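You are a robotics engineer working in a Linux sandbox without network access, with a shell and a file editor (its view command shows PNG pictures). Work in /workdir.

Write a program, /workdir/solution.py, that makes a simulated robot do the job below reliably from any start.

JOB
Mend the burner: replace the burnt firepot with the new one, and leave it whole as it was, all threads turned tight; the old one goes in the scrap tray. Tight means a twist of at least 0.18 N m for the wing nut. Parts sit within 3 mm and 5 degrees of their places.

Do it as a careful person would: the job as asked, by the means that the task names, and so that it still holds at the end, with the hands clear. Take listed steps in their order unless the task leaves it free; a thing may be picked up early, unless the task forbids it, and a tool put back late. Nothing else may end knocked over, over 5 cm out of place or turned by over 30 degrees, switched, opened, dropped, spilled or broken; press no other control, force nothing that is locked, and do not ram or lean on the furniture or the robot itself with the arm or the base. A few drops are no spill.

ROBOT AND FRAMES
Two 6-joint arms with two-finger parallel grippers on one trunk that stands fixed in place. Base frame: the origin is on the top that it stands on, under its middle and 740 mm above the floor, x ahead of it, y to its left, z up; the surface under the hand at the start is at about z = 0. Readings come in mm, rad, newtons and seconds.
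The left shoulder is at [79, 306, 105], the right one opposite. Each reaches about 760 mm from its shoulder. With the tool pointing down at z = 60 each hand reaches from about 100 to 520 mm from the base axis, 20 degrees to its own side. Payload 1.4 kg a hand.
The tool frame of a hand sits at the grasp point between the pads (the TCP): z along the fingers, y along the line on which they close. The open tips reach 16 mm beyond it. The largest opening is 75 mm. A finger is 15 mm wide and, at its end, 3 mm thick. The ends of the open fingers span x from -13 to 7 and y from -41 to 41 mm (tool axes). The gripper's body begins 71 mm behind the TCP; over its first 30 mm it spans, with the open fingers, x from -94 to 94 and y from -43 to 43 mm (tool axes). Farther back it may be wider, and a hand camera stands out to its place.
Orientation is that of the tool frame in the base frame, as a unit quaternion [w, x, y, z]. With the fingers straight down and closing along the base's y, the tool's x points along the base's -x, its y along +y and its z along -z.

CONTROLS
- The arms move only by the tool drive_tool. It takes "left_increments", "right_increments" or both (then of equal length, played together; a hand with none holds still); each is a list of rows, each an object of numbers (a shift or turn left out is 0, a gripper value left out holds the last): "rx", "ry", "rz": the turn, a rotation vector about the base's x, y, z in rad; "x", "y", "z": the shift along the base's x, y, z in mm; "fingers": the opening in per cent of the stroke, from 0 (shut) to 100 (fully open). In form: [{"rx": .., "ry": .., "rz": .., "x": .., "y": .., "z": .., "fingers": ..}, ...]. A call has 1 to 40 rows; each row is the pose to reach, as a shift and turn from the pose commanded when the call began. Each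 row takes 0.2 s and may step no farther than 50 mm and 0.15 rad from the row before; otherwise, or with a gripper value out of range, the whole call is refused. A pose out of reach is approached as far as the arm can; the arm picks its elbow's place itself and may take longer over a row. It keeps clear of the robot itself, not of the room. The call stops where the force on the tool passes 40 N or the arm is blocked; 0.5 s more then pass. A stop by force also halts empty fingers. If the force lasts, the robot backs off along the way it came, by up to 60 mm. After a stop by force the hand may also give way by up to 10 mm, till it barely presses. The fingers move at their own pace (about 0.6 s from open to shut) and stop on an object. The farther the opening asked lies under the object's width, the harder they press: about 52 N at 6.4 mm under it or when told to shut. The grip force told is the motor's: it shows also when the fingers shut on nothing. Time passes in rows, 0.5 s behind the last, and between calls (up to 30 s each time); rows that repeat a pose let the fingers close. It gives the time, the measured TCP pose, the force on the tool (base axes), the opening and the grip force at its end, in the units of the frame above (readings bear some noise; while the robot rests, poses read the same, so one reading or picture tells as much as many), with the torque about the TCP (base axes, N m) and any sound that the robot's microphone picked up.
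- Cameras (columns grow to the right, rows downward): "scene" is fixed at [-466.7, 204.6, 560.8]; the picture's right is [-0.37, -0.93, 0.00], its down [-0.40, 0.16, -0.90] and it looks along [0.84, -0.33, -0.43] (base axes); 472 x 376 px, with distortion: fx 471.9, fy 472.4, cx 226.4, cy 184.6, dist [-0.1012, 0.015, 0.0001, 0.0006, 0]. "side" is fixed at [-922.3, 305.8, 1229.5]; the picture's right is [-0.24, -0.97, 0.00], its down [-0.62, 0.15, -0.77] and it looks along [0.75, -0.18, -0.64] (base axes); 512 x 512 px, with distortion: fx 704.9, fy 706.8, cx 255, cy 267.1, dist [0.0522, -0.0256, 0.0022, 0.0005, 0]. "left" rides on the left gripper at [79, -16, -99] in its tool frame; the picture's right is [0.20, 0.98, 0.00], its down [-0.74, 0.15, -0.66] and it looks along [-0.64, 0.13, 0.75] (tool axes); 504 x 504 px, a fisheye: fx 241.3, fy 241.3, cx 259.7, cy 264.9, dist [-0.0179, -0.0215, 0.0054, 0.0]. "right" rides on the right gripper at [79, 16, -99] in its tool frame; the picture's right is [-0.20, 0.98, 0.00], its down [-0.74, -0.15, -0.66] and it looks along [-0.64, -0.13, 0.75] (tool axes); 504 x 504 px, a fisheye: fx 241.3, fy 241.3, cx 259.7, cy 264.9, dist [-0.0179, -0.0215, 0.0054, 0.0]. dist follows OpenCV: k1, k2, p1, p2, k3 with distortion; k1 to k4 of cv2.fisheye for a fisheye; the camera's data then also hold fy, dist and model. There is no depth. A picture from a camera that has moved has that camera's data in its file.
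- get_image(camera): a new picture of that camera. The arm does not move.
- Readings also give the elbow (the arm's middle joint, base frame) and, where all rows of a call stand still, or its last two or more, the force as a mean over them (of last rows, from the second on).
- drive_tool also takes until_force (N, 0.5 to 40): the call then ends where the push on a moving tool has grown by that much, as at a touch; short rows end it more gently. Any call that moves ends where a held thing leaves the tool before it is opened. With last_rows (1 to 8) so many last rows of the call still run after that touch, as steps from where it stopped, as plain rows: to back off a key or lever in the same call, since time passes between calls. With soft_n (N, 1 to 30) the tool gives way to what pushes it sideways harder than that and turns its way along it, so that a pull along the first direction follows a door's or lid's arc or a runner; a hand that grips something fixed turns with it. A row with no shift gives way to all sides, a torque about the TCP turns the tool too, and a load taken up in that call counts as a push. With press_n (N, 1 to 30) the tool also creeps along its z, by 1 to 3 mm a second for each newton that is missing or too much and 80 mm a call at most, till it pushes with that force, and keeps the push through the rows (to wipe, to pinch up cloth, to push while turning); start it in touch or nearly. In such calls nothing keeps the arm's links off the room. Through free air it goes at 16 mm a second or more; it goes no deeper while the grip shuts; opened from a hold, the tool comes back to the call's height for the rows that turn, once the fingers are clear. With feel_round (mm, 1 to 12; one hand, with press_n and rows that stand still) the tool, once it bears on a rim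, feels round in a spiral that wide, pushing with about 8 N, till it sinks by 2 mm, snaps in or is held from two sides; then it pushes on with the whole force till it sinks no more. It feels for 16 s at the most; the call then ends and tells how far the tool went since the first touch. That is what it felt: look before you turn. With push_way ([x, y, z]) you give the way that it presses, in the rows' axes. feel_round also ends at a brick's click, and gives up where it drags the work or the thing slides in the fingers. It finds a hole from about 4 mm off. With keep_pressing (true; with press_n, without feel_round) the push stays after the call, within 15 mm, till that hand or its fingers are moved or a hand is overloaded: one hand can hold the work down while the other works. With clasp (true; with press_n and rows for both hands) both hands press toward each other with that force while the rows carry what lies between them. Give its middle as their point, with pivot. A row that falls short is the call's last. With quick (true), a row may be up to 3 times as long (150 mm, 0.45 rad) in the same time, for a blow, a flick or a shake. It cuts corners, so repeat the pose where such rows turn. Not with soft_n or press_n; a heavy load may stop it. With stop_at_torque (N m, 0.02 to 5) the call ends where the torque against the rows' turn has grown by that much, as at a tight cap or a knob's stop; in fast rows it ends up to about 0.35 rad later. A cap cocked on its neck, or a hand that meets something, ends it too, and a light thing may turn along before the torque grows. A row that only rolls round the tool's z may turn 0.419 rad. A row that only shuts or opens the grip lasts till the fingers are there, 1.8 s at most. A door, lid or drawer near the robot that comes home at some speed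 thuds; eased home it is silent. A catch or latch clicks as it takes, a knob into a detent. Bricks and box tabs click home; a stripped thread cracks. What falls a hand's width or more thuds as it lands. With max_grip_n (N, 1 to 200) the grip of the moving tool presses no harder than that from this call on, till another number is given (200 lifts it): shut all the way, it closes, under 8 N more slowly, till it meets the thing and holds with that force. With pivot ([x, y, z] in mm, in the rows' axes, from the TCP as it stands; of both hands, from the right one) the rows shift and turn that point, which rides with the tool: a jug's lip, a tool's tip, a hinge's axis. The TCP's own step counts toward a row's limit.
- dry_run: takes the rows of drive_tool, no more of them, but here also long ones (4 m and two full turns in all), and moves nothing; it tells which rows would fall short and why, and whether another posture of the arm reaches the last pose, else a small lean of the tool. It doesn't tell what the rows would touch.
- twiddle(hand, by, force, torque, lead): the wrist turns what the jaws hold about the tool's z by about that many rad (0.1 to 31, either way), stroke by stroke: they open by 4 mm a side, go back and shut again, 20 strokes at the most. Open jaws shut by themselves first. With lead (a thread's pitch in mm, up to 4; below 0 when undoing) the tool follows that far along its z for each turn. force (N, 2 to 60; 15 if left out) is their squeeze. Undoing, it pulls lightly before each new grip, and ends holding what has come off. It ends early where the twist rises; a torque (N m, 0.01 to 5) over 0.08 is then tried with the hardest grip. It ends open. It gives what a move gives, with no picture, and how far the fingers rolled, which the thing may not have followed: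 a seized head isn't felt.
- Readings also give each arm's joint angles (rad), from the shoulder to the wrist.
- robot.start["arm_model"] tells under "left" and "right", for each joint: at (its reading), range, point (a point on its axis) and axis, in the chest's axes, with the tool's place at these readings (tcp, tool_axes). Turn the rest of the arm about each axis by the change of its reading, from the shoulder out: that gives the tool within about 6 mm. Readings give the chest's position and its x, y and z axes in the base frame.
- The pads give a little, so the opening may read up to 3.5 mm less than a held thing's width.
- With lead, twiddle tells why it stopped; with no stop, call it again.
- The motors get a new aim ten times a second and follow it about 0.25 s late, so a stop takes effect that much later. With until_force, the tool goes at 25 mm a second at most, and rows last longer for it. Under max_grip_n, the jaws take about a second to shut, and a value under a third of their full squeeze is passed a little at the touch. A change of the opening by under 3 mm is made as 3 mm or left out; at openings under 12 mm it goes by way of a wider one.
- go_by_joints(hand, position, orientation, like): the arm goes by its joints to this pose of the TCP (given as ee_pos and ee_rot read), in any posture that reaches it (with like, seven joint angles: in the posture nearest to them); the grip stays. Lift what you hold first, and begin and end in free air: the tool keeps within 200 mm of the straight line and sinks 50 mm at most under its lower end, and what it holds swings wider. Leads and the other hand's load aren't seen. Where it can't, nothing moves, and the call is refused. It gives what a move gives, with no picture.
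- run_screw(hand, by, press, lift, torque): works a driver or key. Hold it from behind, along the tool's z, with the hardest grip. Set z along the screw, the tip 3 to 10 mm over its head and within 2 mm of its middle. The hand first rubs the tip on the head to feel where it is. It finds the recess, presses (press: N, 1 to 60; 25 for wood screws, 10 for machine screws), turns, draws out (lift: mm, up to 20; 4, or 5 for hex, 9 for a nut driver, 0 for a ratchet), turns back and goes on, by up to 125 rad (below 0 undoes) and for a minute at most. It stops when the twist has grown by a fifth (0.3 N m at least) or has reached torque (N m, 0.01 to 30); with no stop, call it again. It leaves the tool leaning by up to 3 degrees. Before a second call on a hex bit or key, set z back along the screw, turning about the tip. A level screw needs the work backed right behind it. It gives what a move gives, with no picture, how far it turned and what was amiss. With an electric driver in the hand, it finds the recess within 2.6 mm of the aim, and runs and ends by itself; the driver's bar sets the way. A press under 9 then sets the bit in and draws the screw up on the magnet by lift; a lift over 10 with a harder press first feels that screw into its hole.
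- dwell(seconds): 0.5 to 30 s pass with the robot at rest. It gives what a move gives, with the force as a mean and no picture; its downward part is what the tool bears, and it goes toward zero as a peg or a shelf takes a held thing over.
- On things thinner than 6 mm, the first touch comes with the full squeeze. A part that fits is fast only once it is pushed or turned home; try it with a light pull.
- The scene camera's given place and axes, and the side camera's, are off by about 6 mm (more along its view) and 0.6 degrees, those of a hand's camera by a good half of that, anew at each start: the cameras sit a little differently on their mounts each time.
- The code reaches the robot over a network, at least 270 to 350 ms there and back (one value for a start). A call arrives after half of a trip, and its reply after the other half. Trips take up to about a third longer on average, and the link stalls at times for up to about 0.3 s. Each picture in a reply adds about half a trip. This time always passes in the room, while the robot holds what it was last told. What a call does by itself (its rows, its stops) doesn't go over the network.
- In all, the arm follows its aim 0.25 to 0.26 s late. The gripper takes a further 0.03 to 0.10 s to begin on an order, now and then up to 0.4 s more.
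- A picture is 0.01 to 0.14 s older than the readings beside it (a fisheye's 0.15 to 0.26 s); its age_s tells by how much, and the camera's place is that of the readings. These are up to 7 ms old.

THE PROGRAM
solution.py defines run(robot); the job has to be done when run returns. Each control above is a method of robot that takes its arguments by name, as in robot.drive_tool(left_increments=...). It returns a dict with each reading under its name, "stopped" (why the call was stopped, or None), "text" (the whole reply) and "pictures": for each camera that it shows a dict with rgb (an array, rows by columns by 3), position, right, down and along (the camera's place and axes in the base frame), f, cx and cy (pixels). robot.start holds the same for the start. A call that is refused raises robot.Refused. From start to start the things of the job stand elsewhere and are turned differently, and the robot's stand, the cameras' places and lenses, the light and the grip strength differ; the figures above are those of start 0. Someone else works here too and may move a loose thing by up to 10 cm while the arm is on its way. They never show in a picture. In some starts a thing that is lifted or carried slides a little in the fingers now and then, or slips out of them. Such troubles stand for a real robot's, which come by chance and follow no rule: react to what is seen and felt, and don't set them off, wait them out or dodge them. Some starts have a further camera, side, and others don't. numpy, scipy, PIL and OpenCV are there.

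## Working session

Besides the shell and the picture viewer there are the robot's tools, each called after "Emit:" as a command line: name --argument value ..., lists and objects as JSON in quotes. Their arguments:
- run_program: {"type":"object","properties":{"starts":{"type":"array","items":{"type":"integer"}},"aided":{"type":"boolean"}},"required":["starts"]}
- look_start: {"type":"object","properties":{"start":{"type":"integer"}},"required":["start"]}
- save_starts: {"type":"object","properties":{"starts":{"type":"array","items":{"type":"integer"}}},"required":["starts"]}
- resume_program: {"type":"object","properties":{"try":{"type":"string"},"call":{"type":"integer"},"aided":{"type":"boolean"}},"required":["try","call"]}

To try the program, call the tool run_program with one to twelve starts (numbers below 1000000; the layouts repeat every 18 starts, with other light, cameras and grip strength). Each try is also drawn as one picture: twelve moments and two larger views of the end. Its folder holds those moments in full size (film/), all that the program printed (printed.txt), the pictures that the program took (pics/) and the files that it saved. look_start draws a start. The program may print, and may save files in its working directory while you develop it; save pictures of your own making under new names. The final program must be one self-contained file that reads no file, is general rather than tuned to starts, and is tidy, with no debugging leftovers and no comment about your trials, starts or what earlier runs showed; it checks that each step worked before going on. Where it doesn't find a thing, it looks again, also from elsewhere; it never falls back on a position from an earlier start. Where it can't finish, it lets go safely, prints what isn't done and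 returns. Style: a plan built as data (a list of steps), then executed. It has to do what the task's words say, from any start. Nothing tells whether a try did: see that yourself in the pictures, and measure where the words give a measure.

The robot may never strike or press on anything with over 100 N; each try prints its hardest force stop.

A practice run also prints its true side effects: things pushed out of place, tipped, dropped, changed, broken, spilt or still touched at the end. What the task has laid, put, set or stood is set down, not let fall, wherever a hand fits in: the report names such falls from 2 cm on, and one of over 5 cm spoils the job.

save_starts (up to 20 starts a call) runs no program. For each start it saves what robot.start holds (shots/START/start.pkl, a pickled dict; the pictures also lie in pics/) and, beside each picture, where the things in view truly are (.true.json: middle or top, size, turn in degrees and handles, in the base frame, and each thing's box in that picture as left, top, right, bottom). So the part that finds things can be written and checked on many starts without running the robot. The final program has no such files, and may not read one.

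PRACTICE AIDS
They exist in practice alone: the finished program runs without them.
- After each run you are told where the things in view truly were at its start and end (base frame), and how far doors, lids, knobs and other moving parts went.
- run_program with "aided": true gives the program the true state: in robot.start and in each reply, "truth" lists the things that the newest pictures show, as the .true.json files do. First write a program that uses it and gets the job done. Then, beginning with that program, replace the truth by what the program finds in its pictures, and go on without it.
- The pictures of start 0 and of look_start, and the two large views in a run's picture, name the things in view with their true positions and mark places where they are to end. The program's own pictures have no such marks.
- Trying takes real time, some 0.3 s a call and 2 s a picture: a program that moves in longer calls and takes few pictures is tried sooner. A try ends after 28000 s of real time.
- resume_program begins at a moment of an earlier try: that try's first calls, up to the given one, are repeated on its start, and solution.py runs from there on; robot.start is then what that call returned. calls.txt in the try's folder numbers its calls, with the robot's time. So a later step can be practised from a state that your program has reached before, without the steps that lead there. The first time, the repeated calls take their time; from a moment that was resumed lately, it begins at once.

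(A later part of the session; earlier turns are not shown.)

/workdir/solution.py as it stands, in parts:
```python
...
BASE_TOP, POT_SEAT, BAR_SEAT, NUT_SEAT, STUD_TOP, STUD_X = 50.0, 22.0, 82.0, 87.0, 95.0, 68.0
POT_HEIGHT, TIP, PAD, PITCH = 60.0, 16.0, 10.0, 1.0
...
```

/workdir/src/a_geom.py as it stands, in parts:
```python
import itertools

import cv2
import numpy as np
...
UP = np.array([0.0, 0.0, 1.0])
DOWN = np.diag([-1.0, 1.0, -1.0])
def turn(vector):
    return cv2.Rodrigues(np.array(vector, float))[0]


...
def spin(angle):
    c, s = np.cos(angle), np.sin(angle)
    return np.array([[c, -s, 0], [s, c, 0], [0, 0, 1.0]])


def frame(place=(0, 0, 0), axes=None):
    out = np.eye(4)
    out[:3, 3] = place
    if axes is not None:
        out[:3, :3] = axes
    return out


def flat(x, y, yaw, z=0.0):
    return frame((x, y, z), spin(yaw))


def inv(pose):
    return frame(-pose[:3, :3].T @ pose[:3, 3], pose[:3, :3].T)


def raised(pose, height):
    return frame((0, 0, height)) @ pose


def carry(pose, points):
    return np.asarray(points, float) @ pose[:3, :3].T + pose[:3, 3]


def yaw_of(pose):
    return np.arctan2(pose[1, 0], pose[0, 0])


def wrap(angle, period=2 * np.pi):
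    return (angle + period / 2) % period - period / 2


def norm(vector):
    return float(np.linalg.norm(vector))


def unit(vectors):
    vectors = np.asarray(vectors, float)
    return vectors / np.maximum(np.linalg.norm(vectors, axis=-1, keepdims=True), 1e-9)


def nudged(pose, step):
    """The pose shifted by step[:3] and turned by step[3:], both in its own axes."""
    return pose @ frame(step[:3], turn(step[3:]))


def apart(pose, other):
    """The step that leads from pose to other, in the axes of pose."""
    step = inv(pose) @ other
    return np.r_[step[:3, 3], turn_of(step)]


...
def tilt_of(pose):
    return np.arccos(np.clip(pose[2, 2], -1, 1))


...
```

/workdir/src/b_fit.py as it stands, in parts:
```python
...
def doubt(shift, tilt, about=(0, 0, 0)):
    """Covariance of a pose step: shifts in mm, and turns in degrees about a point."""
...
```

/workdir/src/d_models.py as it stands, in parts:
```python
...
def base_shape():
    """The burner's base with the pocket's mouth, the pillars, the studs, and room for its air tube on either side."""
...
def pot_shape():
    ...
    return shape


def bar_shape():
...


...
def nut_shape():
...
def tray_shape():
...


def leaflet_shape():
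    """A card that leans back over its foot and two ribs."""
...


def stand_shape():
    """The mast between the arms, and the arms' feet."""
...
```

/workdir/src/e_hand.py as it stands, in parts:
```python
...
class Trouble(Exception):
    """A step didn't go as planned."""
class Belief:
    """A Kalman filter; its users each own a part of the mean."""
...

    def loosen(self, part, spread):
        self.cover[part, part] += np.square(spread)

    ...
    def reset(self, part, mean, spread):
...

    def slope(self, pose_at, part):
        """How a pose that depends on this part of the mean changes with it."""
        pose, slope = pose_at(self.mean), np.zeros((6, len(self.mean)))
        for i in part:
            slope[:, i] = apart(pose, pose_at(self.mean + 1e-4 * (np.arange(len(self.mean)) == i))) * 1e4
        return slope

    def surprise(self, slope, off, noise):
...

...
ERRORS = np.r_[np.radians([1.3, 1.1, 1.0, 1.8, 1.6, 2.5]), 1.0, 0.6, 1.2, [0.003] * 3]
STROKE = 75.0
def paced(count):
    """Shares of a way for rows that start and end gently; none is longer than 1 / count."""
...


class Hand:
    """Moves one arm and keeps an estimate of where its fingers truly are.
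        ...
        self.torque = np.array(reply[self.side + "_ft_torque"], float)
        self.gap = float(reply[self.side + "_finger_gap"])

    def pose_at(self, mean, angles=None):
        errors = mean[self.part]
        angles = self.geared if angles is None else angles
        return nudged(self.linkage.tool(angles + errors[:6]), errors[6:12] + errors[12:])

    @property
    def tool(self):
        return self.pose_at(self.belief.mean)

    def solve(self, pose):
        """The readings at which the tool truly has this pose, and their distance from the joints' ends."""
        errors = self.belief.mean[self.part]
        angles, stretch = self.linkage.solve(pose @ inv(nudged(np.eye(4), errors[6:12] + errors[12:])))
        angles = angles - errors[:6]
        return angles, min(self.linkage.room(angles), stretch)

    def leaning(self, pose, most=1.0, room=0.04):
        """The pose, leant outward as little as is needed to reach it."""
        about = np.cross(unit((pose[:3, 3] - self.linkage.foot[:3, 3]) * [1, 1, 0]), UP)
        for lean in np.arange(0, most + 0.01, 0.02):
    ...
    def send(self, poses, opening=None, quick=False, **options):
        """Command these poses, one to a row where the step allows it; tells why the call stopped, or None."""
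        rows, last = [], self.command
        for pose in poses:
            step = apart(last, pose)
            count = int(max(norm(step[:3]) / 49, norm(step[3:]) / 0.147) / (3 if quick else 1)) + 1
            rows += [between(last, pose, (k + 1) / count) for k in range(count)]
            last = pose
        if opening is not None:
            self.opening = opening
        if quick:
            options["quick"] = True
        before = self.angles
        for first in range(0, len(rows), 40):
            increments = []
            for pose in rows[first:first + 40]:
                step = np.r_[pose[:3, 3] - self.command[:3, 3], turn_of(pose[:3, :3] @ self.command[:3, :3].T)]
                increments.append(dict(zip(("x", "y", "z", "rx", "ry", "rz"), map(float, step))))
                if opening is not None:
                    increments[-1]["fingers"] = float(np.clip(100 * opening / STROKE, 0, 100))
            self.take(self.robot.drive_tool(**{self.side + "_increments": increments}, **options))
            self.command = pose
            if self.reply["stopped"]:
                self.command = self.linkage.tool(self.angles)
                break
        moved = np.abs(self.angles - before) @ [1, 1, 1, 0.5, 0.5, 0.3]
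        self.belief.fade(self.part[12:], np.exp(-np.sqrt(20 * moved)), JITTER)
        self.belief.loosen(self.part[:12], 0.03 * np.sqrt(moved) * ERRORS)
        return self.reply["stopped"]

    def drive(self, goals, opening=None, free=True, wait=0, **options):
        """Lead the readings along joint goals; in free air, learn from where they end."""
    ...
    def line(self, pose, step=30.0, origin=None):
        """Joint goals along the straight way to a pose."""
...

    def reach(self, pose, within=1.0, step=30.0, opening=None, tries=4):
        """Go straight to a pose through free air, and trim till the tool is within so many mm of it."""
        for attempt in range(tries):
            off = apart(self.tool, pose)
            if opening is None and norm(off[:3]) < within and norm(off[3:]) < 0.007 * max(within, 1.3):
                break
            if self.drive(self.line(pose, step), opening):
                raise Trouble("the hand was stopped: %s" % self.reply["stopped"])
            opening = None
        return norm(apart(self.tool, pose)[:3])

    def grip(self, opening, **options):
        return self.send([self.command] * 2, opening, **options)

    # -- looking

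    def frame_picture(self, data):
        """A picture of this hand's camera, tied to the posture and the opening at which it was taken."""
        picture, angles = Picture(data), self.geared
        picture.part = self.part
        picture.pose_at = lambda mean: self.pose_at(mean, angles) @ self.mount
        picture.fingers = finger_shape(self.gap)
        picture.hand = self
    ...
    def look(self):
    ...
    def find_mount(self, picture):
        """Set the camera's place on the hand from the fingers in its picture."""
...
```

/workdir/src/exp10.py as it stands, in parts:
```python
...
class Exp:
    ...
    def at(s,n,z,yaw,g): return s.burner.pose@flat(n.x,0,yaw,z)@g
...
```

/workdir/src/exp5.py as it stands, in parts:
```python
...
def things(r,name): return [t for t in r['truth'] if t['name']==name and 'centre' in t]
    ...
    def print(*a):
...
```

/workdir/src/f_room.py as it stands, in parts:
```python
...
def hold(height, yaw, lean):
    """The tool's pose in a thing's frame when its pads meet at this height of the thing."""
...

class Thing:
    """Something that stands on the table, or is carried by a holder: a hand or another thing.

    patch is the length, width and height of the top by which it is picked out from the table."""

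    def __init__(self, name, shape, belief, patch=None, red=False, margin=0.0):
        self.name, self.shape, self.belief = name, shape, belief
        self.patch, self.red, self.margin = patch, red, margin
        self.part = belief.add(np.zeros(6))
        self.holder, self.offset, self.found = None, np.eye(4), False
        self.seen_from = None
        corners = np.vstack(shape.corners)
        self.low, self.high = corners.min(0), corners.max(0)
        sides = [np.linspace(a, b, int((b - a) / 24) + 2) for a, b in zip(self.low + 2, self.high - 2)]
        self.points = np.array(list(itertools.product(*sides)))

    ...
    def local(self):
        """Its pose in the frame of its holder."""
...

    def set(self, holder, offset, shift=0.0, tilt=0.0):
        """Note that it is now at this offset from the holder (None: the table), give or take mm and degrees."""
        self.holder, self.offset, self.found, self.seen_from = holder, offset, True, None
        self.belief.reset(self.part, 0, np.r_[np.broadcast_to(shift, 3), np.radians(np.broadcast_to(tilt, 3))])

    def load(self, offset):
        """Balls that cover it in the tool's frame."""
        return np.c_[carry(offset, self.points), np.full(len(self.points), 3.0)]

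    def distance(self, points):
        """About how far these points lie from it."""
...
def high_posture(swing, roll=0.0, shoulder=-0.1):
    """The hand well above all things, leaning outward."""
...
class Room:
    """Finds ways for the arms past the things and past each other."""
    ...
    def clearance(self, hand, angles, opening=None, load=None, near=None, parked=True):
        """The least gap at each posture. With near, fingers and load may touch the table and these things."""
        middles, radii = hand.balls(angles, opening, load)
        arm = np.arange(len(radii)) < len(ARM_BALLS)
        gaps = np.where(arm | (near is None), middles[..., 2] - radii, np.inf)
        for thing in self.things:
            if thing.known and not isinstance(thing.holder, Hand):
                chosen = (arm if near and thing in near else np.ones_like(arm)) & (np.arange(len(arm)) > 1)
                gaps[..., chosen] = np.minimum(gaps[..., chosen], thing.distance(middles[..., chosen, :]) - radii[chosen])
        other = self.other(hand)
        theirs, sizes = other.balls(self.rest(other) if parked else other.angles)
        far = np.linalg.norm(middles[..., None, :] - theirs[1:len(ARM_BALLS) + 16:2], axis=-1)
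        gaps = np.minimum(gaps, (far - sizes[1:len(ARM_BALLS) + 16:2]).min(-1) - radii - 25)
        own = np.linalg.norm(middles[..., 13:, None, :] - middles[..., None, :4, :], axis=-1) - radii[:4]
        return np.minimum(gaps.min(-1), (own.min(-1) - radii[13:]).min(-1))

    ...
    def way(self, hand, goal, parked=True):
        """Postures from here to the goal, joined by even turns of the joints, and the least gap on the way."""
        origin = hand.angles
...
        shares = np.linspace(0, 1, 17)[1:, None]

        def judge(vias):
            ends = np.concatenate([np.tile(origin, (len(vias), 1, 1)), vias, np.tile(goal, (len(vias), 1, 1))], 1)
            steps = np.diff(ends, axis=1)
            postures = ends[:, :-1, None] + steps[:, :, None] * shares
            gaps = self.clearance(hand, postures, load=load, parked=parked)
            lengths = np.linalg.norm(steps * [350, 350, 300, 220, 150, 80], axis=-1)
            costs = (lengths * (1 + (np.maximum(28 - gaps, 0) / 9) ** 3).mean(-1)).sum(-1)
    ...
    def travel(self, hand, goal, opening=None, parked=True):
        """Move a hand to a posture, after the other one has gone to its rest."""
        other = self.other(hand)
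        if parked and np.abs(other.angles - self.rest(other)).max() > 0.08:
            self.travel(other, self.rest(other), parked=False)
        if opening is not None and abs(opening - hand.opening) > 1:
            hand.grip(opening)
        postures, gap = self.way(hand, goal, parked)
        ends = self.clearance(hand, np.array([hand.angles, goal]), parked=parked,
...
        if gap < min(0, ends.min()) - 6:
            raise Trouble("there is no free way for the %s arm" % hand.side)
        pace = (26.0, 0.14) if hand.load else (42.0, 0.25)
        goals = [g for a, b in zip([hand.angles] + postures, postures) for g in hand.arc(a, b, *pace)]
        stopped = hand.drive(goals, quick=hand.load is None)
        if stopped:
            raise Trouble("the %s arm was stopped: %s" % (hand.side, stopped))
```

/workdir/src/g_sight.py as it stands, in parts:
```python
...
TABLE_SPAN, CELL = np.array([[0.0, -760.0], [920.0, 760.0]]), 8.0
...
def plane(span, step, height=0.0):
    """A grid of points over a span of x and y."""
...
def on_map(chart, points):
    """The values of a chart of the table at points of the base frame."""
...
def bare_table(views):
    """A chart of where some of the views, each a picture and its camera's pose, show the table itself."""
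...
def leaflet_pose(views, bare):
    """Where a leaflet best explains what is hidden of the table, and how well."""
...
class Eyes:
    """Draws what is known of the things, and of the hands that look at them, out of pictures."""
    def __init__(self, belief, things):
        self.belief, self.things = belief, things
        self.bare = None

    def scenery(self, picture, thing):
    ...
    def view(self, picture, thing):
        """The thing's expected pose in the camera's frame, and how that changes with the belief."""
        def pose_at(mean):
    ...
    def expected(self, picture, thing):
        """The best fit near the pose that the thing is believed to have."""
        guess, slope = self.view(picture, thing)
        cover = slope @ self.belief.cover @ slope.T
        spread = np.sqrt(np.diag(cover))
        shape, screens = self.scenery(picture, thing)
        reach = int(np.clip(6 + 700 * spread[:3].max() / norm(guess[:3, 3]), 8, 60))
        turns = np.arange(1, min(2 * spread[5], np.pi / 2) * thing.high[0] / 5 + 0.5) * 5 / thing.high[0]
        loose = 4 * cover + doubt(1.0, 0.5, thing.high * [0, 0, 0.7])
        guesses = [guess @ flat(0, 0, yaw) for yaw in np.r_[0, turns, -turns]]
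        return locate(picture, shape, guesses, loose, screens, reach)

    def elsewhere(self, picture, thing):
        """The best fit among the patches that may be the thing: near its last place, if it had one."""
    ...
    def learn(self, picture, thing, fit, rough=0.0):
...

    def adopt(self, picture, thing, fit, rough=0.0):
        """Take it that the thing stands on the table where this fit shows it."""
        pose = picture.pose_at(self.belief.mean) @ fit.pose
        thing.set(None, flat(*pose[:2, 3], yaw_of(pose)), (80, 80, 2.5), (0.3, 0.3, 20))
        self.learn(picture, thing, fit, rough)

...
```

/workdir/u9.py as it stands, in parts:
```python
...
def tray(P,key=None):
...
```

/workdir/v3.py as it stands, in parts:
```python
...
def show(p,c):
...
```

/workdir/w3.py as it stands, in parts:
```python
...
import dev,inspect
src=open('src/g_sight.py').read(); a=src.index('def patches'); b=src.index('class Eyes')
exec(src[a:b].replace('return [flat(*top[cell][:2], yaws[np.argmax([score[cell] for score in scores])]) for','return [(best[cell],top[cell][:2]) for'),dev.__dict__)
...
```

View /workdir/pics/z.png

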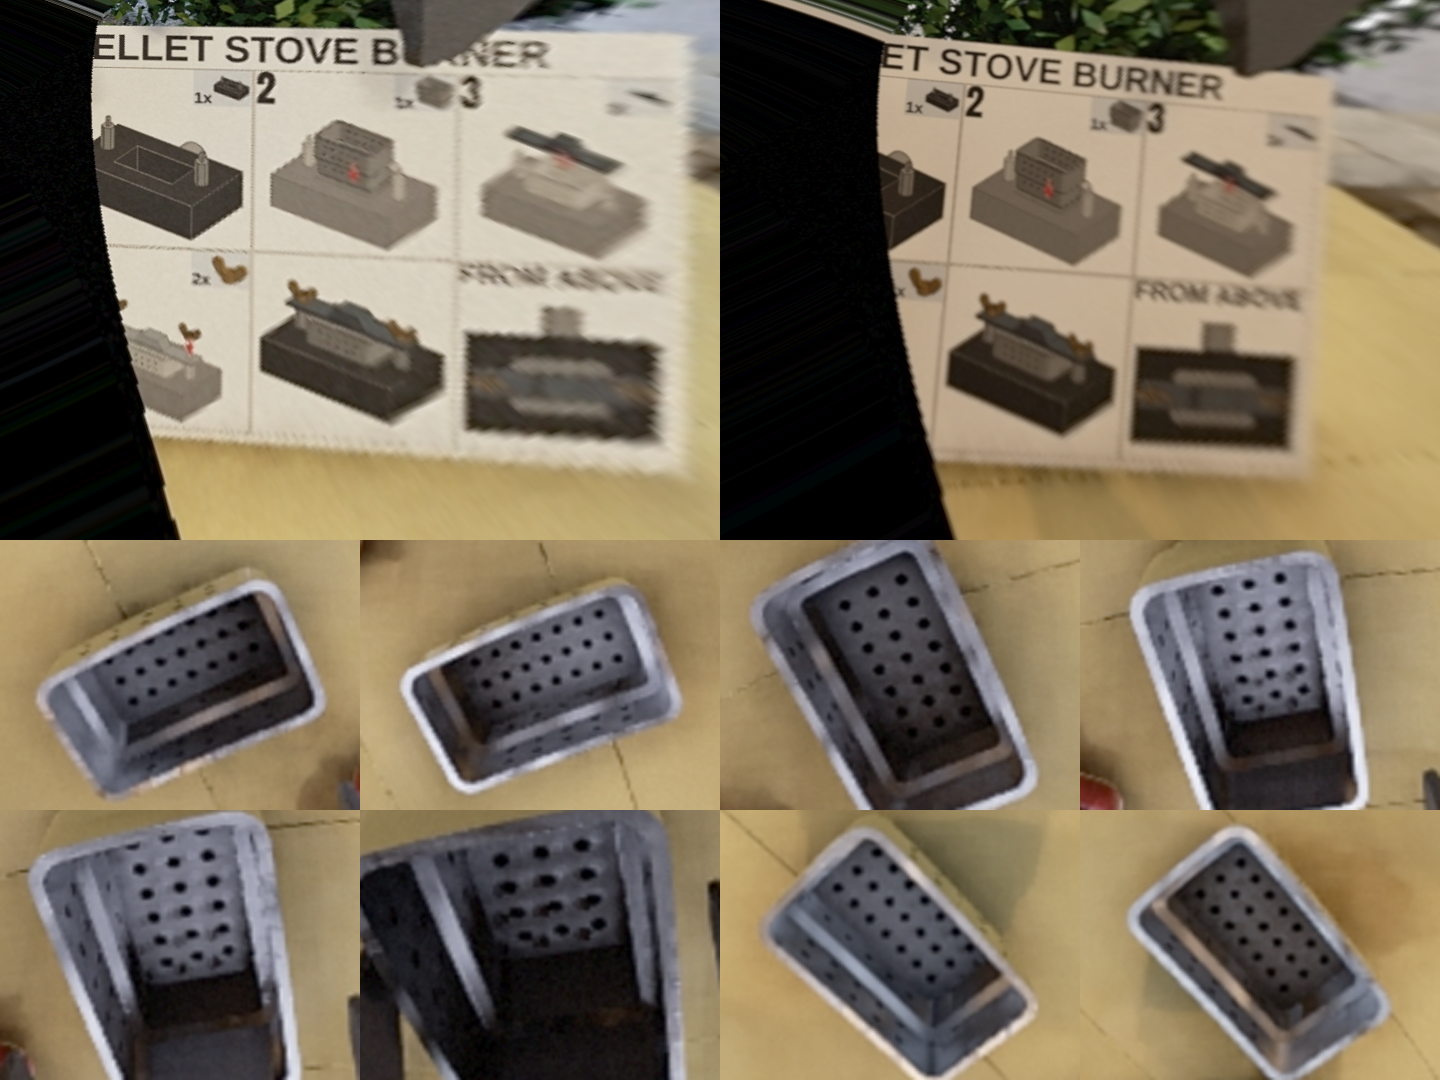

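```bash
cd /workdir && python - <<'E'
p='src/e_hand.py'; s=open(p).read()
a=s.index("    def loosen(self"); b=s.index("    def slope(self")
s=s[:a]+'''    def loosen(self, part, cover):
        self.cover[np.ix_(part, part)] += cover

    def fade(self, part, keep, spread):
        """Forget a share of what is known of a part whose own spread is given."""
        self.mean[part] *= keep
        self.cover[part] *= keep
        self.cover[:, part] *= keep
        self.loosen(part, np.diag(np.square(spread)) * (1 - keep ** 2))

'''+s[b:]
s=s.replace("self.belief.loosen(self.part[:12], 0.03 * np.sqrt(moved) * ERRORS)","self.belief.loosen(self.part[:12], np.diag(0.001 * moved * ERRORS ** 2))")
a=s.index("    def reach(self"); b=s.index("    # -- looking")
s=s[:a]+'''    def miss(self, pose):
        """How far the tool is from a pose, in mm; its height counts less than its place and turn."""
        tool = self.tool
        return norm(np.r_[(pose[:3, 3] - tool[:3, 3]) * [1, 1, 0.5], 45 * apart(tool, pose)[3:]])

    def go(self, goals, opening=None, **options):
        if self.drive(goals, opening, **options):
            raise Trouble("the %s arm was %s" % (self.side, self.reply["stopped"]))

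    def reach(self, pose, within=1.2, step=20.0, tries=4, free=True):
        """Go straight to a pose, and trim till the tool is within so many mm of it."""
        for _ in range(tries):
            if self.miss(pose) < within:
                break
            self.go(self.line(pose, step), free=free)

    def rise(self, height, step=15.0, free=True):
        self.go(self.line(self.leaning(raised(self.tool, height), room=0.02), step), free=free)

    def lower(self, pose, heights):
        """Aim at these heights over a pose, till the tool bears on something; gives the height it is at."""
        for height in heights:
            stopped = self.drive(self.line(raised(pose, height), 5), free=False)
            if stopped or self.tool[2, 3] - pose[2, 3] > height + 5:
                break
        return self.tool[2, 3] - pose[2, 3]

    def grip(self, opening):
        self.send([self.command] * 2, opening)

    def let_go(self, opening):
        """Stop pushing, then open."""
        self.drive([self.geared] * 2, free=False)
        self.grip(opening)
        self.load = None

    def holds(self, thing):
        return abs(self.gap - thing.grip.width) < 2.5

'''+s[b:]
open(p,'w').write(s)

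p='src/f_room.py'; s=open(p).read()
s=s.replace('''class Thing:''','''# Height of the pads, the opening that the thing gives, the rise that clears it, its turn in the fingers, and leans.
Grip = namedtuple("Grip", "height width rise twist leans")


class Thing:''')
s=s.replace("patch=None, red=False, margin=0.0):","patch=None, grip=None, red=False, margin=0.0):").replace("self.patch, self.red, self.margin = patch, red, margin","self.patch, self.grip, self.red, self.margin = patch, grip, red, margin")
a=s.index("        self.belief.reset("); b=s.index("    def load(self, offset):")
s=s[:a]+'''        self.belief.fade(self.part, 0.0, np.zeros(6))
        self.loosen(shift, tilt)

    def loosen(self, shift, tilt):
        self.belief.loosen(self.part, doubt(shift, tilt, (0, 0, self.grip.height if self.grip else 0)))

'''+s[b:]
s=s.replace('''        stopped = hand.drive(goals, quick=hand.load is None)
        if stopped:
            raise Trouble("the %s arm was stopped: %s" % (hand.side, stopped))
''','''        hand.go(goals, quick=hand.load is None)
''')
open(p,'w').write(s)

p='src/a_geom.py'; s=open(p).read()
s=s.replace("import itertools\n","import itertools\nfrom collections import namedtuple\n")
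open(p,'w').write(s)

p='src/g_sight.py'; s=open(p).read()
s=s.replace("        self.bare = None\n","")
a=s.index("    def adopt(")
s=s[:a]+'''    def alike(self, picture, thing, fit):
        """The fit, or its like turned by half a turn, whichever is nearer to the thing's believed pose."""
        guess = self.view(picture, thing)[0]
        if abs(yaw_of(inv(guess) @ fit.pose)) > np.pi / 2:
            half = block_diag(spin(np.pi), spin(np.pi))
            fit.pose, fit.cover = fit.pose @ flat(0, 0, np.pi), half @ fit.cover @ half
        return fit

    def agrees(self, picture, thing, fit):
        guess, slope = self.view(picture, thing)
        return self.belief.surprise(slope, apart(guess, fit.pose), 4 * fit.cover + doubt(3, 1.5)) < 25

    def adopt(self, picture, thing, fit, rough=0.0):
        """Take it that the thing stands on the table where this fit shows it."""
        pose = picture.pose_at(self.belief.mean) @ fit.pose
        thing.set(None, flat(*pose[:2, 3], yaw_of(pose)), (80, 80, 2.5), (0.3, 0.3, 20))
        self.learn(picture, thing, fit, rough)

    def discover(self, pictures, thing):
        """Search all these pictures for a thing; take the clearest sighting, then all that agree with it."""
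        thing.found = False
        sightings = [(self.elsewhere(picture, thing), picture) for picture in pictures]
        for fit, picture in sorted(sightings, key=lambda sighting: -sighting[0].merit):
            if fit.share * fit.colour > 0.52:
                fit = self.alike(picture, thing, fit)
                if not thing.found:
                    self.adopt(picture, thing, fit, 2.0)
                elif self.agrees(picture, thing, fit):
                    self.learn(picture, thing, fit, 2.0)
        return thing.found

    def see(self, picture, thing):
        """Correct what is known of a thing from a new picture; tells whether it shows there."""
        if thing.holder is None:
            place = picture.hand.tool[:3, 3]
            same = thing.seen_from is not None and thing.seen_from[0] is picture.hand
            far = min(norm(place - thing.seen_from[1]) / 250, 1) if same else 1
            thing.loosen(np.array([1, 1, 0]) * (0.15 + 3 * far), (0, 0, 0.1 + 0.6 * far))
            self.belief.fade(thing.part[2:5], np.exp(-far), [2.5, 0.005, 0.005])
            thing.seen_from = picture.hand, place
        elif thing.holder is picture.hand:
            thing.loosen((0.3, 0.05, 0.3), (0.1, 1, 0.1))
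        fit = self.expected(picture, thing)
        if fit.share < 0.62 and thing.holder is picture.hand:
            thing.loosen((2.5, 0.2, 2.5), (0.3, 6, 0.3))
            fit = max(fit, self.expected(picture, thing), key=lambda fit: fit.merit)
        elif fit.share < 0.62 and thing.holder is None:
            other = self.elsewhere(picture, thing)
            if other.share * other.colour > 0.42 and other.merit > 1.1 * fit.merit:
                fit = self.alike(picture, thing, other)
                if not self.agrees(picture, thing, fit):
                    self.adopt(picture, thing, fit)
                    return True
        shows = fit.share > 0.42 and fit.count > 6 + 0.4 * thing.high[0]
        if shows:
            self.learn(picture, thing, fit)
        return shows
'''
s=s.replace('''        guesses = [guess @ flat(0, 0, yaw) for yaw in np.r_[0, turns, -turns]]
''','''        guesses = [guess @ flat(0, 0, yaw) for yaw in np.r_[0, turns, -turns]]
''')
open(p,'w').write(s)
E
cat > src/h_job.py <<'E'
# ---------------------------------------------------------------- turning a nut

STROKE_OPENING, TWIST = 55.0, np.radians(15)
THREAD_START, TIGHT = 93.3, 0.3


class Strokes:
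    """A hand's half turns about a stud, between the tool's yaws low and high in the burner's frame."""

    def __init__(self, hand, seat, grasp, low):
        self.hand, self.seat, self.low, self.high = hand, seat, low, low + np.pi
        self.take(grasp)

    def take(self, grasp):
        self.grasp = flat(0, 0, -yaw_of(grasp @ frame(axes=DOWN))) @ grasp

    def pose(self, yaw, height):
        """The tool's pose at this yaw, with the nut's underside at this height."""
        return self.seat.support.pose @ flat(self.seat.x, 0, yaw, height) @ self.grasp

    def sweep(self, yaws, heights, step):
        """Joint goals from the first yaw and height to the second, in turns of at most step."""
        shares = paced(int(abs(yaws[1] - yaws[0]) / step) + 2)
        return [self.hand.solve(self.pose(np.interp(k, (0, 1), yaws), np.interp(k, (0, 1), heights)))[0] for k in shares]

    def swing(self, yaws, height):
        """Open, and go round the nut for a new grip."""
        over = height + 3
        goals = self.sweep(yaws, (over, over), 0.38) + [self.hand.solve(self.pose(yaws[1], height))[0]]
        self.hand.go(goals, STROKE_OPENING, wait=1, quick=True)

    def comes_up(self, yaw, height):
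        """Pull lightly; tells whether the nut comes along."""
        self.hand.go(self.sweep((yaw, yaw), (height, height + 10), 1), free=False)
        return self.hand.tool[2, 3] - self.pose(yaw, height)[2, 3] > 6


# ---------------------------------------------------------------- the job

# A place on a support: x and z there, the yaws that fit with a cost for each, and the height at which a thing enters.
Seat = namedtuple("Seat", "support x z yaws entry")

LEANS = np.radians([0, 8, 16, 24, 35, 45, 55])
POT_GRIP = Grip(40.0, 53.7, 45.0, 0.0, LEANS)
BAR_GRIP = Grip(13.5, 25.5, 22.0, 0.0, LEANS[:4])
NUT_GRIP = Grip(8.3, 13.5, 22.0, -TWIST, np.radians([0, 4, 8, 12, 16]))

# Views over the table, as the arm's swing toward the middle and the hand's roll.
OVERVIEWS = ([(0, 1.92), (0.7, 1.92), (0.7, -1.92), (0, -1.92)],
             [(-0.6, 1.92), (0.35, 1.2), (1.1, 1.92), (1.1, -1.92), (0.35, -1.2), (-0.6, -1.92)])

# Shifts of the aim, in the thing's axes, for one try after another at a close fit.
PECKS = [(0, 0), (0, 0), (1.2, 0), (-1.2, 0), (0, 1.2), (0, -1.2), (2.4, 0), (-2.4, 0)]


class Job:
    """The steps of the plan. Each starts from whatever state things are in, so it can be tried again."""

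    def __init__(self, robot):
        belief = Belief()
        self.hands = [Hand(robot, side, belief) for side in ("left", "right")]
        self.things = {thing.name: thing for thing in (
            Thing("burner", base_shape(), belief, (180, 104, BASE_TOP)),
            Thing("old pot", pot_shape(), belief, (88, 52, POT_HEIGHT), POT_GRIP),
            Thing("new pot", pot_shape(), belief, (88, 52, POT_HEIGHT), POT_GRIP),
            Thing("bar", bar_shape(), belief, (164, 28, 5), BAR_GRIP),
            Thing("first nut", nut_shape(), belief, (13, 13, 9), NUT_GRIP),
            Thing("second nut", nut_shape(), belief, (13, 13, 9), NUT_GRIP),
            Thing("tray", tray_shape(), belief, (130, 100, 22), red=True),
            Thing("leaflet", leaflet_shape(), belief, margin=18),
            Thing("stand", stand_shape(), belief))}
        self.burner = burner = self.things["burner"]
        any_yaw = [(1.5 * abs(np.sin(yaw)) ** 0.5, yaw) for yaw in np.radians(np.arange(0, 360, 15))]
        self.seats = {
            "pocket": Seat(burner, 0, POT_SEAT, [(0, 0), (0, np.pi)], BASE_TOP - POT_SEAT),
            "pillars": Seat(burner, 0, BAR_SEAT, [(0, 0), (8, np.pi)], STUD_TOP - BAR_SEAT),
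            "first stud": Seat(burner, -STUD_X, NUT_SEAT, None, STUD_TOP - NUT_SEAT),
            "second stud": Seat(burner, STUD_X, NUT_SEAT, None, STUD_TOP - NUT_SEAT),
            "tray": Seat(self.things["tray"], 0, TRAY_FLOOR, any_yaw, None)}
        for name, seat in (("old pot", "pocket"), ("bar", "pillars"), ("first nut", "first stud"),
                           ("second nut", "second stud")):
            self.things[name].set(burner, flat(self.seats[seat].x, 0, 0, self.seats[seat].z))
        self.things["stand"].set(None, np.eye(4))
        self.room = Room(self.hands, list(self.things.values()))
        self.eyes = Eyes(belief, list(self.things.values()))
        self.free_table = None
        self.busy = None

    # -- looking

    def wake(self):
        """Draw the hands back from the things, and lift them."""
        for hand in self.hands:
            hand.find_mount(hand.frame_picture(hand.robot.start["pictures"][hand.side]))
            back = unit((hand.linkage.foot[:3, 3] - hand.tool[:3, 3]) * [1, 1, 0])
            hand.go(hand.line(frame(120 * back + 30 * UP) @ hand.tool))
        self.rest()

    def rest(self):
        for hand in self.hands:
            self.room.settle(hand)

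    def survey(self):
        """Find burner, tray, new pot and leaflet, and chart the free table."""
        pictures, wanted = [], [self.things[name] for name in ("burner", "tray", "new pot")]
        for views in OVERVIEWS:
            for hand, (swing, roll) in itertools.product(self.hands, views):
                self.room.travel(hand, high_posture(-swing * np.sign(hand.linkage.foot[1, 3]), roll))
                pictures.append(hand.look())
            wanted = [thing for thing in wanted if not self.eyes.discover(pictures, thing)]
            if not wanted:
                break
        else:
            raise Trouble("I can't find the " + " and the ".join(thing.name for thing in wanted))
        views = [(picture, picture.pose_at(self.eyes.belief.mean)) for picture in pictures]
        bare = bare_table(views)
        self.free_table = CELL * cv2.distanceTransform(np.pad(bare > 0.5, 1).astype(np.uint8), cv2.DIST_L2, 5)[1:-1, 1:-1]
        pose, score = leaflet_pose(views, bare)
        if score > 0.45:
            self.things["leaflet"].set(None, pose)

    def watch(self, hand, *things):
        """Take a picture, and learn from it about these things and the hand's load; tells whether they all show."""
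        if hand.load and not hand.holds(hand.load):
            raise Trouble("the %s has left the fingers" % hand.load.name)
        picture = hand.look()
        if hand.load:
            self.eyes.see(picture, hand.load)
        return all([self.eyes.see(picture, thing) for thing in things])

    def look_for(self, hand, thing):
        """Look from several sides round the last place of a thing that wasn't there."""
        for looker in [hand] + [other for other in self.hands if other is not hand and not hand.load]:
            place = thing.pose[:3, 3]
            bearing = np.arctan2(*(place - looker.linkage.foot[:3, 3])[1::-1])
            for height, roll in ((185, 1.6), (185, -1.6), (185, 0), (None, 1.9), (None, -1.9)):
                if height:
                    posture, room = looker.solve(looker.leaning(frame((*place[:2], height), spin(bearing + roll) @ DOWN)))
                else:
                    posture, room = high_posture(bearing, roll), 1
                if room > 0.03 and self.room.clearance(looker, posture, load=looker.burden) > 20:
                    self.room.travel(looker, posture)
                    if self.watch(looker, thing):
                        return
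        raise Trouble("I can't find the " + thing.name)

    def come_to(self, hand, goal, thing, height, opening=None):
        """Bring a hand this high over goal(), a tool pose that goes with the thing, and see that the thing is there."""
        planned, self.busy = goal(), hand
        self.room.travel(hand, hand.solve(hand.leaning(raised(planned, height)))[0], opening)
        if not self.watch(hand, thing):
            self.look_for(hand, thing)
            raise Trouble("the %s wasn't in sight" % thing.name)
        if norm(goal()[:3, 3] - planned[:3, 3]) > 25 or hand.solve(goal())[1] < 0.005:
            raise Trouble("the %s isn't where it was" % thing.name)

    def aim(self, hand, goal, thing, within, looks=3, free=True):
        """Move to goal(), a tool pose that goes with the thing, and trim by pictures till it is this near."""
        for _ in range(looks):
            planned = goal()
            hand.reach(planned, within, free=free)
            if not self.watch(hand, thing) or norm(goal()[:3, 3] - planned[:3, 3]) > 15:
                raise Trouble("the %s isn't where it was" % thing.name)
            if hand.miss(goal()) < 1.2 * within:
                return
        hand.reach(goal(), within, free=free)

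    # -- choosing hands, grasps and places

    def grasps(self, thing, yaws=(0, np.pi)):
        grip = thing.grip
        leans = np.unique(np.r_[grip.leans, -grip.leans])
        return [(3.5 * abs(lean) / grip.leans[-1], hold(grip.height, yaw + grip.twist, lean))
                for yaw in yaws for lean in leans]

    def effort(self, hand, thing, grasp, pose, support=None, held=False):
        """How awkward it is to take or leave a thing at this pose."""
        near = [thing, support] + [other for other in self.things.values() if support and other.holder is support]
        tool = pose @ grasp
        return self.room.effort(hand, [tool, raised(tool, thing.grip.rise)], thing.opening,
                                thing.load(inv(grasp)) if held else None, near)

    def ways_in(self, hand, thing, grasp, seat):
        """The least effort with which this grasp serves a seat, and the yaw or the strokes that go with it."""
        if seat.yaws:
            ways = [(cost + self.effort(hand, thing, grasp, seat.support.pose @ flat(seat.x, 0, yaw, seat.z),
                                        seat.support, True), yaw) for cost, yaw in seat.yaws]
            return min(ways)
        outward = carry(seat.support.pose, [seat.x, 0, 0]) - hand.linkage.foot[:3, 3]
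        low = np.arctan2(outward[1], outward[0]) - yaw_of(seat.support.pose) - np.pi / 2
        near = [other for other in self.things.values() if seat.support in (other, other.holder)] + [thing]
        ways = []
        for shift in (0, -0.2, 0.2, -0.35, 0.35):
            strokes = Strokes(hand, seat, grasp, low + shift)
            poses = [strokes.pose(strokes.low + yaw, z) for yaw in np.linspace(0, np.pi, 9) for z in (seat.z, seat.z + 17)]
            ways.append((abs(shift) + self.room.effort(hand, poses, STROKE_OPENING, near=near), strokes))
        return min(ways, key=first)

    def plans(self, thing, seat):
        """The hands and grasps that serve a seat, cheapest first."""
        plans = [(cost + (hand is not self.busy) + self.ways_in(hand, thing, grasp, seat)[0], hand, grasp)
                 for hand in self.hands for cost, grasp in self.grasps(thing)]
        plans = sorted((plan for plan in plans if plan[0] < np.inf), key=first)
        if not plans:
            raise Trouble("no hand reaches the place of the " + thing.name)
        return plans

    def best_pick(self, thing, plans, pose, support=None, bound=np.inf):
        """Of these plans, the one with which a thing at this pose is taken best."""
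        best = bound, None, None
        for cost, hand, grasp in plans:
            if cost < best[0]:
                best = min(best, (cost + self.effort(hand, thing, grasp, pose, support), hand, grasp), key=first)
        return best

    def free_spot(self, hand, thing, plans):
        """A pose on the free table where the hand can leave its load, and where one of the plans can take it."""
        spots = plane([(120, -600), (620, 600)], 25).reshape(-1, 3)
        spots = spots[on_map(self.free_table, spots) > 30 + thing.high[1]]
        yaws = np.arange(0, 2 * np.pi, np.pi / 6)
        poses = np.array([flat(x, y, yaw) for x, y, _ in spots for yaw in yaws])
        corners = thing.points[thing.points[:, 2] < 3] + [0, 0, 10]
        points = np.einsum("nij,kj->nki", poses[:, :3, :3], corners) + poses[:, None, :3, 3]
        gaps = [other.distance(points) for other in self.things.values() if other.known and other.holder is None]
        gaps = np.min(gaps + [on_map(self.free_table, points) + 15], 0).min(1)
        costs = np.linalg.norm(poses[:, :3, 3] - hand.tool[:3, 3], axis=1) / 200 + (np.maximum(100 - gaps, 0) / 35) ** 2
        best, least = None, np.inf
        for i in np.argsort(costs):
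            if costs[i] + plans[0][0] > least:
                break
            if gaps[i] > 35:
                cost = costs[i] + self.effort(hand, thing, inv(thing.local), poses[i], held=True)
                onward = self.best_pick(thing, plans, poses[i], bound=least - cost) if cost < least else None
                if onward and onward[1]:
                    best, least = poses[i], cost + onward[0]
        if best is None:
            raise Trouble("there is no free spot for the " + thing.name)
        return best

    # -- taking and leaving

    def pick(self, hand, thing, grasp):
        def goal():
            return thing.pose @ grasp

        mark, grip = thing.holder or thing, thing.grip
        self.come_to(hand, goal, mark, grip.rise + 35, thing.opening)
        self.aim(hand, lambda: raised(goal(), grip.rise), mark, 1.8, looks=2)
        self.aim(hand, goal, mark, 1.1, looks=2, free=False)
        hand.grip(grip.width + 7)
        hand.grip(0)
        if not hand.holds(thing):
            raise Trouble("the fingers missed the " + thing.name)
        self.taken(hand, thing, nudged(grasp, apart(goal(), hand.tool) * [1, 0, 1, 0, 1, 0]))
        hand.rise(grip.rise, 8, free=False)
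        self.watch(hand)
        hand.rise(25)

    def taken(self, hand, thing, grasp):
        thing.set(hand, inv(grasp), (1.0, 0.3, 1.0), (0.5, 1.5, 8 if thing.grip.twist else 0.5))
        hand.load = thing

    def leave(self, hand, thing, support, spread):
        """Open, note where the thing now stands, and rise clear of it."""
        hand.let_go(thing.opening)
        pose = thing.pose
        pose = flat(*pose[:2, 3], yaw_of(pose), pose[2, 3])
        thing.set(support, inv(support.pose) @ pose if support else pose, *spread)
        hand.rise(thing.grip.rise + 10, 12)

    def set_down(self, hand, thing, place, support=None):
        """Stand the hand's load at place() on the table or in the tray, by touch."""
        def goal():
            return place() @ inv(thing.local)

        if support:
            self.come_to(hand, goal, support, 55)
            self.aim(hand, lambda: raised(goal(), 28), support, 1.5)
        else:
            self.room.travel(hand, hand.solve(hand.leaning(raised(goal(), 50)))[0])
            self.watch(hand)
        hand.reach(raised(goal(), 14), 2)
        height = hand.lower(goal(), np.arange(4, -21, -4))
        if abs(height) > 13 or not hand.holds(thing):
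            raise Trouble("the %s didn't come to stand" % thing.name)
        self.leave(hand, thing, support, ((2, 2, 1.5), (0.3, 0.3, 4)))
        if not self.watch(hand, *filter(None, (support, thing))):
            self.look_for(hand, thing)
        hand.rise(25)

    def fetch(self, thing, seat):
        """Get a thing into a hand that can bring it to the seat, by way of the table where need be."""
        for _ in range(3):
            if not isinstance(thing.holder, Hand):
                plans = self.plans(thing, seat)
                direct = self.best_pick(thing, plans, thing.pose, thing.holder)
                loose = sorted(((cost, hand, grasp) for hand in self.hands for cost, grasp in self.grasps(thing)), key=first)
                easy = self.best_pick(thing, loose, thing.pose, thing.holder)
                if not easy[1]:
                    raise Trouble("no hand reaches the " + thing.name)
                relay = direct[0] > easy[0] + plans[0][0] + 7
                self.pick(easy[1], thing, easy[2]) if relay else self.pick(direct[1], thing, direct[2])
            else:
                relay = False
            effort, way = self.ways_in(thing.holder, thing, inv(thing.local), seat)
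            if effort < np.inf and not relay:
                return thing.holder, way
            self.lay_aside(thing, seat)
        raise Trouble("I can't get a good hold of the " + thing.name)

    def lay_aside(self, thing, seat):
        """Stand a thing on the table, where it can be taken for the seat."""
        if thing.holder is not None:
            hand = thing.holder if isinstance(thing.holder, Hand) else self.fetch(thing, seat)[0]
            spot = self.free_spot(hand, thing, self.plans(thing, seat))
            self.set_down(hand, thing, lambda: spot)

    def discard(self, thing, seat):
        """Stand a thing in the middle of the tray."""
        if thing.holder is not seat.support:
            hand, yaw = self.fetch(thing, seat)
            self.set_down(hand, thing, lambda: seat.support.pose @ flat(0, 0, yaw, seat.z), seat.support)
        if norm(thing.local[:2, 3]) > 15:
            raise Trouble("the %s isn't in the middle of the %s" % (thing.name, seat.support.name))

    def seated(self, thing, seat):
        off = inv(flat(seat.x, 0, 0, seat.z)) @ inv(seat.support.pose) @ thing.pose
        return norm(off[:2, 3]) < 3 and abs(off[2, 3]) < 3.5 and tilt_of(off) < np.radians(3.5)

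    def fit_in(self, thing, seat):
        """Put the pot into its pocket, or the bar over its studs."""
        def goal(shift=(0, 0), height=0.0):
            return seat.support.pose @ flat(seat.x, 0, yaw, seat.z + height) @ frame((*shift, 0)) @ inv(thing.local)

        hand, yaw = self.fetch(thing, seat)
        self.come_to(hand, goal, seat.support, seat.entry + 50)
        self.aim(hand, lambda: goal(height=seat.entry + 16), seat.support, 1.5, looks=1)
        for shift in PECKS:
            self.aim(hand, lambda: goal(shift, seat.entry + 4), seat.support, 0.7, looks=4)
            hand.lower(goal(shift), np.r_[np.arange(seat.entry - 5, 0, -7), -2, -6])
            thing.loosen((1, 0, 1), (0, 3, 0))
            self.watch(hand, seat.support)
            if self.seated(thing, seat):
                break
            hand.go(hand.line(raised(hand.tool, goal(height=seat.entry + 6)[2, 3] - hand.tool[2, 3]), 6), free=False)
        else:
            raise Trouble("the %s won't go in" % thing.name)
        self.leave(hand, thing, seat.support, ((1, 1, 2), (1, 2, 1)))
        if not self.watch(hand, seat.support, thing) or not self.seated(thing, seat):
            raise Trouble("the %s doesn't sit in its place" % thing.name)
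        thing.set(seat.support, flat(*thing.local[:2, 3], yaw_of(thing.local), seat.z))
        hand.rise(25)

    # -- the nuts

    def set_nut(self, nut, seat, yaw, height):
        nut.set(seat.support, flat(seat.x, 0, yaw, np.clip(height, seat.z, THREAD_START)))

    def come_to_nut(self, nut, seat, twist):
        """Bring open fingers round a nut on its stud, twisted so against its wings; gives the strokes and their yaw."""
        height = nut.local[2, 3]
        _, hand, grasp = self.plans(nut, seat)[0]
        strokes = self.ways_in(hand, nut, grasp, seat)[1]
        self.come_to(hand, lambda: strokes.pose(strokes.low + np.pi / 2, height), seat.support, 65, STROKE_OPENING)
        _, hand, grasp = next((plan for plan in self.plans(nut, seat) if plan[1] is hand), (0, hand, grasp))
        strokes = self.ways_in(hand, nut, grasp, seat)[1]
        for end in (strokes.high, strokes.low):
            self.come_to(hand, lambda: strokes.pose(end, height), seat.support, 45)
        nut.loosen((0.3, 0.3, 1.0), (0, 0, 50))
        self.watch(hand, nut)
        self.set_nut(nut, seat, yaw_of(nut.local), nut.local[2, 3])
        height = nut.local[2, 3]
        yaw = strokes.low + (yaw_of(nut.local) + twist - strokes.low) % np.pi
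        self.come_to(hand, lambda: strokes.pose(yaw, height), seat.support, 35)
        self.aim(hand, lambda: strokes.pose(yaw, height + 14), seat.support, 1.5, looks=1)
        return strokes, yaw

    def unscrew(self, nut, seat):
        """Turn a nut off its stud by half turns, and lift it."""
        if nut.holder is not seat.support:
            return
        strokes, yaw = self.come_to_nut(nut, seat, TWIST)
        hand = strokes.hand
        for count in range(20):
            height = nut.local[2, 3]
            if count % 3 == 1:
                self.aim(hand, lambda: strokes.pose(yaw, height), seat.support, 1.3, looks=1, free=False)
            hand.reach(strokes.pose(yaw, height), 1.4, 10, tries=2, free=False)
            risen = height + PITCH * (strokes.high - yaw) / (2 * np.pi)
            turning = strokes.sweep((yaw, strokes.high), (height, risen), 0.1 if count < 2 else 0.3)
            hand.go(turning, 0, free=False, wait=1, quick=True)
            if not hand.holds(nut):
                raise Trouble("the fingers missed the " + nut.name)
            self.set_nut(nut, seat, strokes.high - TWIST, risen)
            if risen > THREAD_START - 1.5 and strokes.comes_up(strokes.high, risen):
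                self.taken(hand, nut, flat(0, 0, TWIST) @ strokes.grasp)
                hand.rise(12, 5, free=False)
                self.watch(hand, seat.support)
                hand.rise(20)
                return
            yaw = strokes.low
            strokes.swing((strokes.high, yaw), nut.local[2, 3])
        raise Trouble("the %s doesn't come off" % nut.name)

    def start_thread(self, nut, seat):
        """Set a nut on its stud and give it half a turn, till it holds against a pull; gives the strokes."""
        def goal(shift=(0, 0), height=STUD_TOP):
            strokes.take(frame((*shift, 0)) @ inv(nut.local))
            return strokes.pose(strokes.high, height)

        hand, strokes = self.fetch(nut, seat)
        ends, pressed = (strokes.high, strokes.low), THREAD_START - 4.5
        self.come_to(hand, goal, seat.support, 35)
        for shift in PECKS:
            self.aim(hand, lambda: goal(height=STUD_TOP + 9), seat.support, 1.3, looks=1)
            self.aim(hand, lambda: goal(shift, STUD_TOP + 2.8), seat.support, 0.6, looks=4)
            hand.go(hand.line(goal(shift, pressed), 3), free=False)
            goal()
            hand.go(strokes.sweep(ends, (pressed, pressed), 0.14), free=False)
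            if not hand.holds(nut):
                raise Trouble("the %s has left the fingers" % nut.name)
            if not strokes.comes_up(strokes.low, THREAD_START - 1):
                hand.load = None
                self.set_nut(nut, seat, strokes.low + TWIST, THREAD_START - PITCH / 2)
                return strokes
            hand.go(strokes.sweep(ends[::-1], (STUD_TOP + 9,) * 2, 0.14))
            nut.loosen((1, 0, 1), (0, 3, 0))
        raise Trouble("the %s doesn't take the thread" % nut.name)

    def screw_on(self, nut, seat):
        """Run a nut down its stud by half turns, and turn it tight."""
        if nut.holder is seat.support:
            strokes, yaw = self.come_to_nut(nut, seat, -TWIST)
        else:
            strokes = self.start_thread(nut, seat)
            strokes.swing((strokes.low, strokes.high), nut.local[2, 3])
            yaw = strokes.high
        hand, friction = strokes.hand, [0.08]
        for count in range(20):
            height = nut.local[2, 3]
            if count % 3 == 0:
                self.aim(hand, lambda: strokes.pose(yaw, height), seat.support, 1.3, looks=1, free=False)
            hand.reach(strokes.pose(yaw, height), 1.4, 10, tries=2, free=False)
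            sunk = max(height - PITCH * (yaw - strokes.low) / (2 * np.pi), seat.z)
            step, limit = (0.3, 0.3) if sunk > seat.z + 1.2 else (0.085, 0.17)
            stopped = hand.drive(strokes.sweep((yaw, strokes.low), (height, sunk), step), 0, free=False, wait=1,
                                 quick=True, stop_at_torque=limit)
            if not hand.holds(nut):
                raise Trouble("the fingers missed the " + nut.name)
            self.set_nut(nut, seat, strokes.low + TWIST, sunk)
            if not stopped:
                friction.append(hand.torque[2])
            elif self.tighten(strokes, nut, np.median(friction) + TIGHT):
                break
            yaw = strokes.high
            strokes.swing((strokes.low, yaw), sunk)
        else:
            raise Trouble("the %s doesn't get tight" % nut.name)
        hand.let_go(STROKE_OPENING)
        hand.rise(30, 10)
        nut.loosen((0.3, 0.3, 2.5), (0, 0, 20))
        if not self.watch(hand, seat.support, nut) or not self.seated(nut, seat):
            raise Trouble("the %s isn't down on the bar" % nut.name)
        hand.rise(25)

    def tighten(self, strokes, nut, enough):
        """Turn on by small steps till the twist reads enough; False where the stroke ends first."""
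        hand, height = strokes.hand, nut.local[2, 3]
        off = yaw_of(inv(strokes.seat.support.pose) @ hand.tool @ inv(strokes.grasp)) - strokes.low
        twists = [hand.torque[2]]
        for yaw in np.arange(strokes.low + wrap(off - np.pi / 2) + np.pi / 2, strokes.low, -0.045)[1:]:
            hand.drive([hand.solve(strokes.pose(yaw, height))[0]], free=False)
            twists.append(hand.torque[2])
            if np.mean(twists[-2:]) > enough or twists[-1] > enough + 0.12:
                self.set_nut(nut, strokes.seat, yaw + TWIST, height)
                return True
        return False

    # -- when something goes wrong

    def recover(self):
        """Bring the busy hand into free air, with its load if it still has it."""
        hand = self.busy
        if hand is None:
            return
        if hand.load and not hand.holds(hand.load):
            pose = hand.load.pose
            hand.load.set(None, flat(*pose[:2, 3], yaw_of(pose)), (20, 20, 2.5), (0.3, 0.3, 30))
            hand.load = None
        if not hand.load:
            hand.let_go(min(max(hand.gap + 20, STROKE_OPENING), STROKE))
        if self.room.clearance(hand, hand.angles, load=hand.burden) < 25:
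            hand.rise(45, 10, free=False)

    def give_up(self):
        """Stand down what a hand still holds, and lift the hands."""
        for hand in self.hands:
            if hand.load:
                spot = self.free_spot(hand, hand.load, [(0, hand, inv(hand.load.local))])
                self.set_down(hand, hand.load, lambda: spot)
        self.rest()
E
cat > src/i_plan.py <<'E'
# ---------------------------------------------------------------- the plan

Step = namedtuple("Step", "action thing seat words")

PLAN = [
    Step(Job.wake, None, None, "lift the hands"),
    Step(Job.survey, None, None, "find the things"),
    Step(Job.unscrew, "first nut", "first stud", "unscrew the first wing nut"),
    Step(Job.lay_aside, "first nut", "first stud", "lay the first wing nut aside"),
    Step(Job.unscrew, "second nut", "second stud", "unscrew the second wing nut"),
    Step(Job.lay_aside, "second nut", "second stud", "lay the second wing nut aside"),
    Step(Job.lay_aside, "bar", "pillars", "lay the baffle bar aside"),
    Step(Job.discard, "old pot", "tray", "put the burnt firepot in the scrap tray"),
    Step(Job.fit_in, "new pot", "pocket", "set the new firepot in the burner"),
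    Step(Job.fit_in, "bar", "pillars", "put the baffle bar back"),
    Step(Job.screw_on, "first nut", "first stud", "screw the first wing nut on, tight"),
    Step(Job.screw_on, "second nut", "second stud", "screw the second wing nut on, tight"),
    Step(Job.rest, None, None, "take the hands clear"),
]
TRIES = 6


def attempt(robot, action, *arguments):
    """Do something; tells whether it went well, and prints why if it didn't."""
    try:
        action(*arguments)
        return True
    except (Trouble, robot.Refused, np.linalg.LinAlgError) as trouble:
        print("Trouble:", str(trouble)[:110])
        return False


def run(robot):
    job = Job(robot)
    for number, step in enumerate(PLAN):
        arguments = (job.things[step.thing], job.seats[step.seat]) if step.thing else ()
        for _ in range(TRIES):
            if attempt(robot, step.action, job, *arguments):
                break
            attempt(robot, job.recover)
        else:
            attempt(robot, job.give_up)
            print("Not done:", "; ".join(left.words for left in PLAN[number:]))
            return
    print("The burner is mended.")
E
python - <<'E'
p='/workdir/src/a_geom.py'; s=open(p).read()
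s=s.replace('''def norm(vector):''','''def first(items):
    return items[0]


def norm(vector):''')
open(p,'w').write(s)
p='/workdir/src/e_hand.py'; s=open(p).read()
s=s.replace('''    def solve(self, pose):
        """The readings''','''    @property
    def burden(self):
        """Balls that cover the load, in the tool's frame."""
        return self.load.load(self.load.local) if self.load else None

    def solve(self, pose):
        """The readings''')
open(p,'w').write(s)
p='/workdir/src/f_room.py'; s=open(p).read()
s=s.replace("        load = hand.load.load(hand.load.local) if hand.load else None\n","        load = hand.burden\n")
s=s.replace('''parked=parked,
                              load=hand.load.load(hand.load.local) if hand.load else None)''','''load=hand.burden, parked=parked)''')
s=s.replace('''        other = self.other(hand)
        if parked and np.abs(other.angles - self.rest(other)).max() > 0.08:
            self.travel(other, self.rest(other), parked=False)
''','''        if parked:
            self.settle(self.other(hand))
''')
s+='''
    def settle(self, hand):
        """Bring a hand to its rest."""
        if np.abs(hand.angles - self.rest(hand)).max() > 0.08:
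            self.travel(hand, self.rest(hand), parked=False)
'''
s=s.replace('''    def set(self, holder''','''    @property
    def opening(self):
        return min(self.grip.width + 28, STROKE)

    def set(self, holder''')
open(p,'w').write(s)
E
```

```text
(no output)
```

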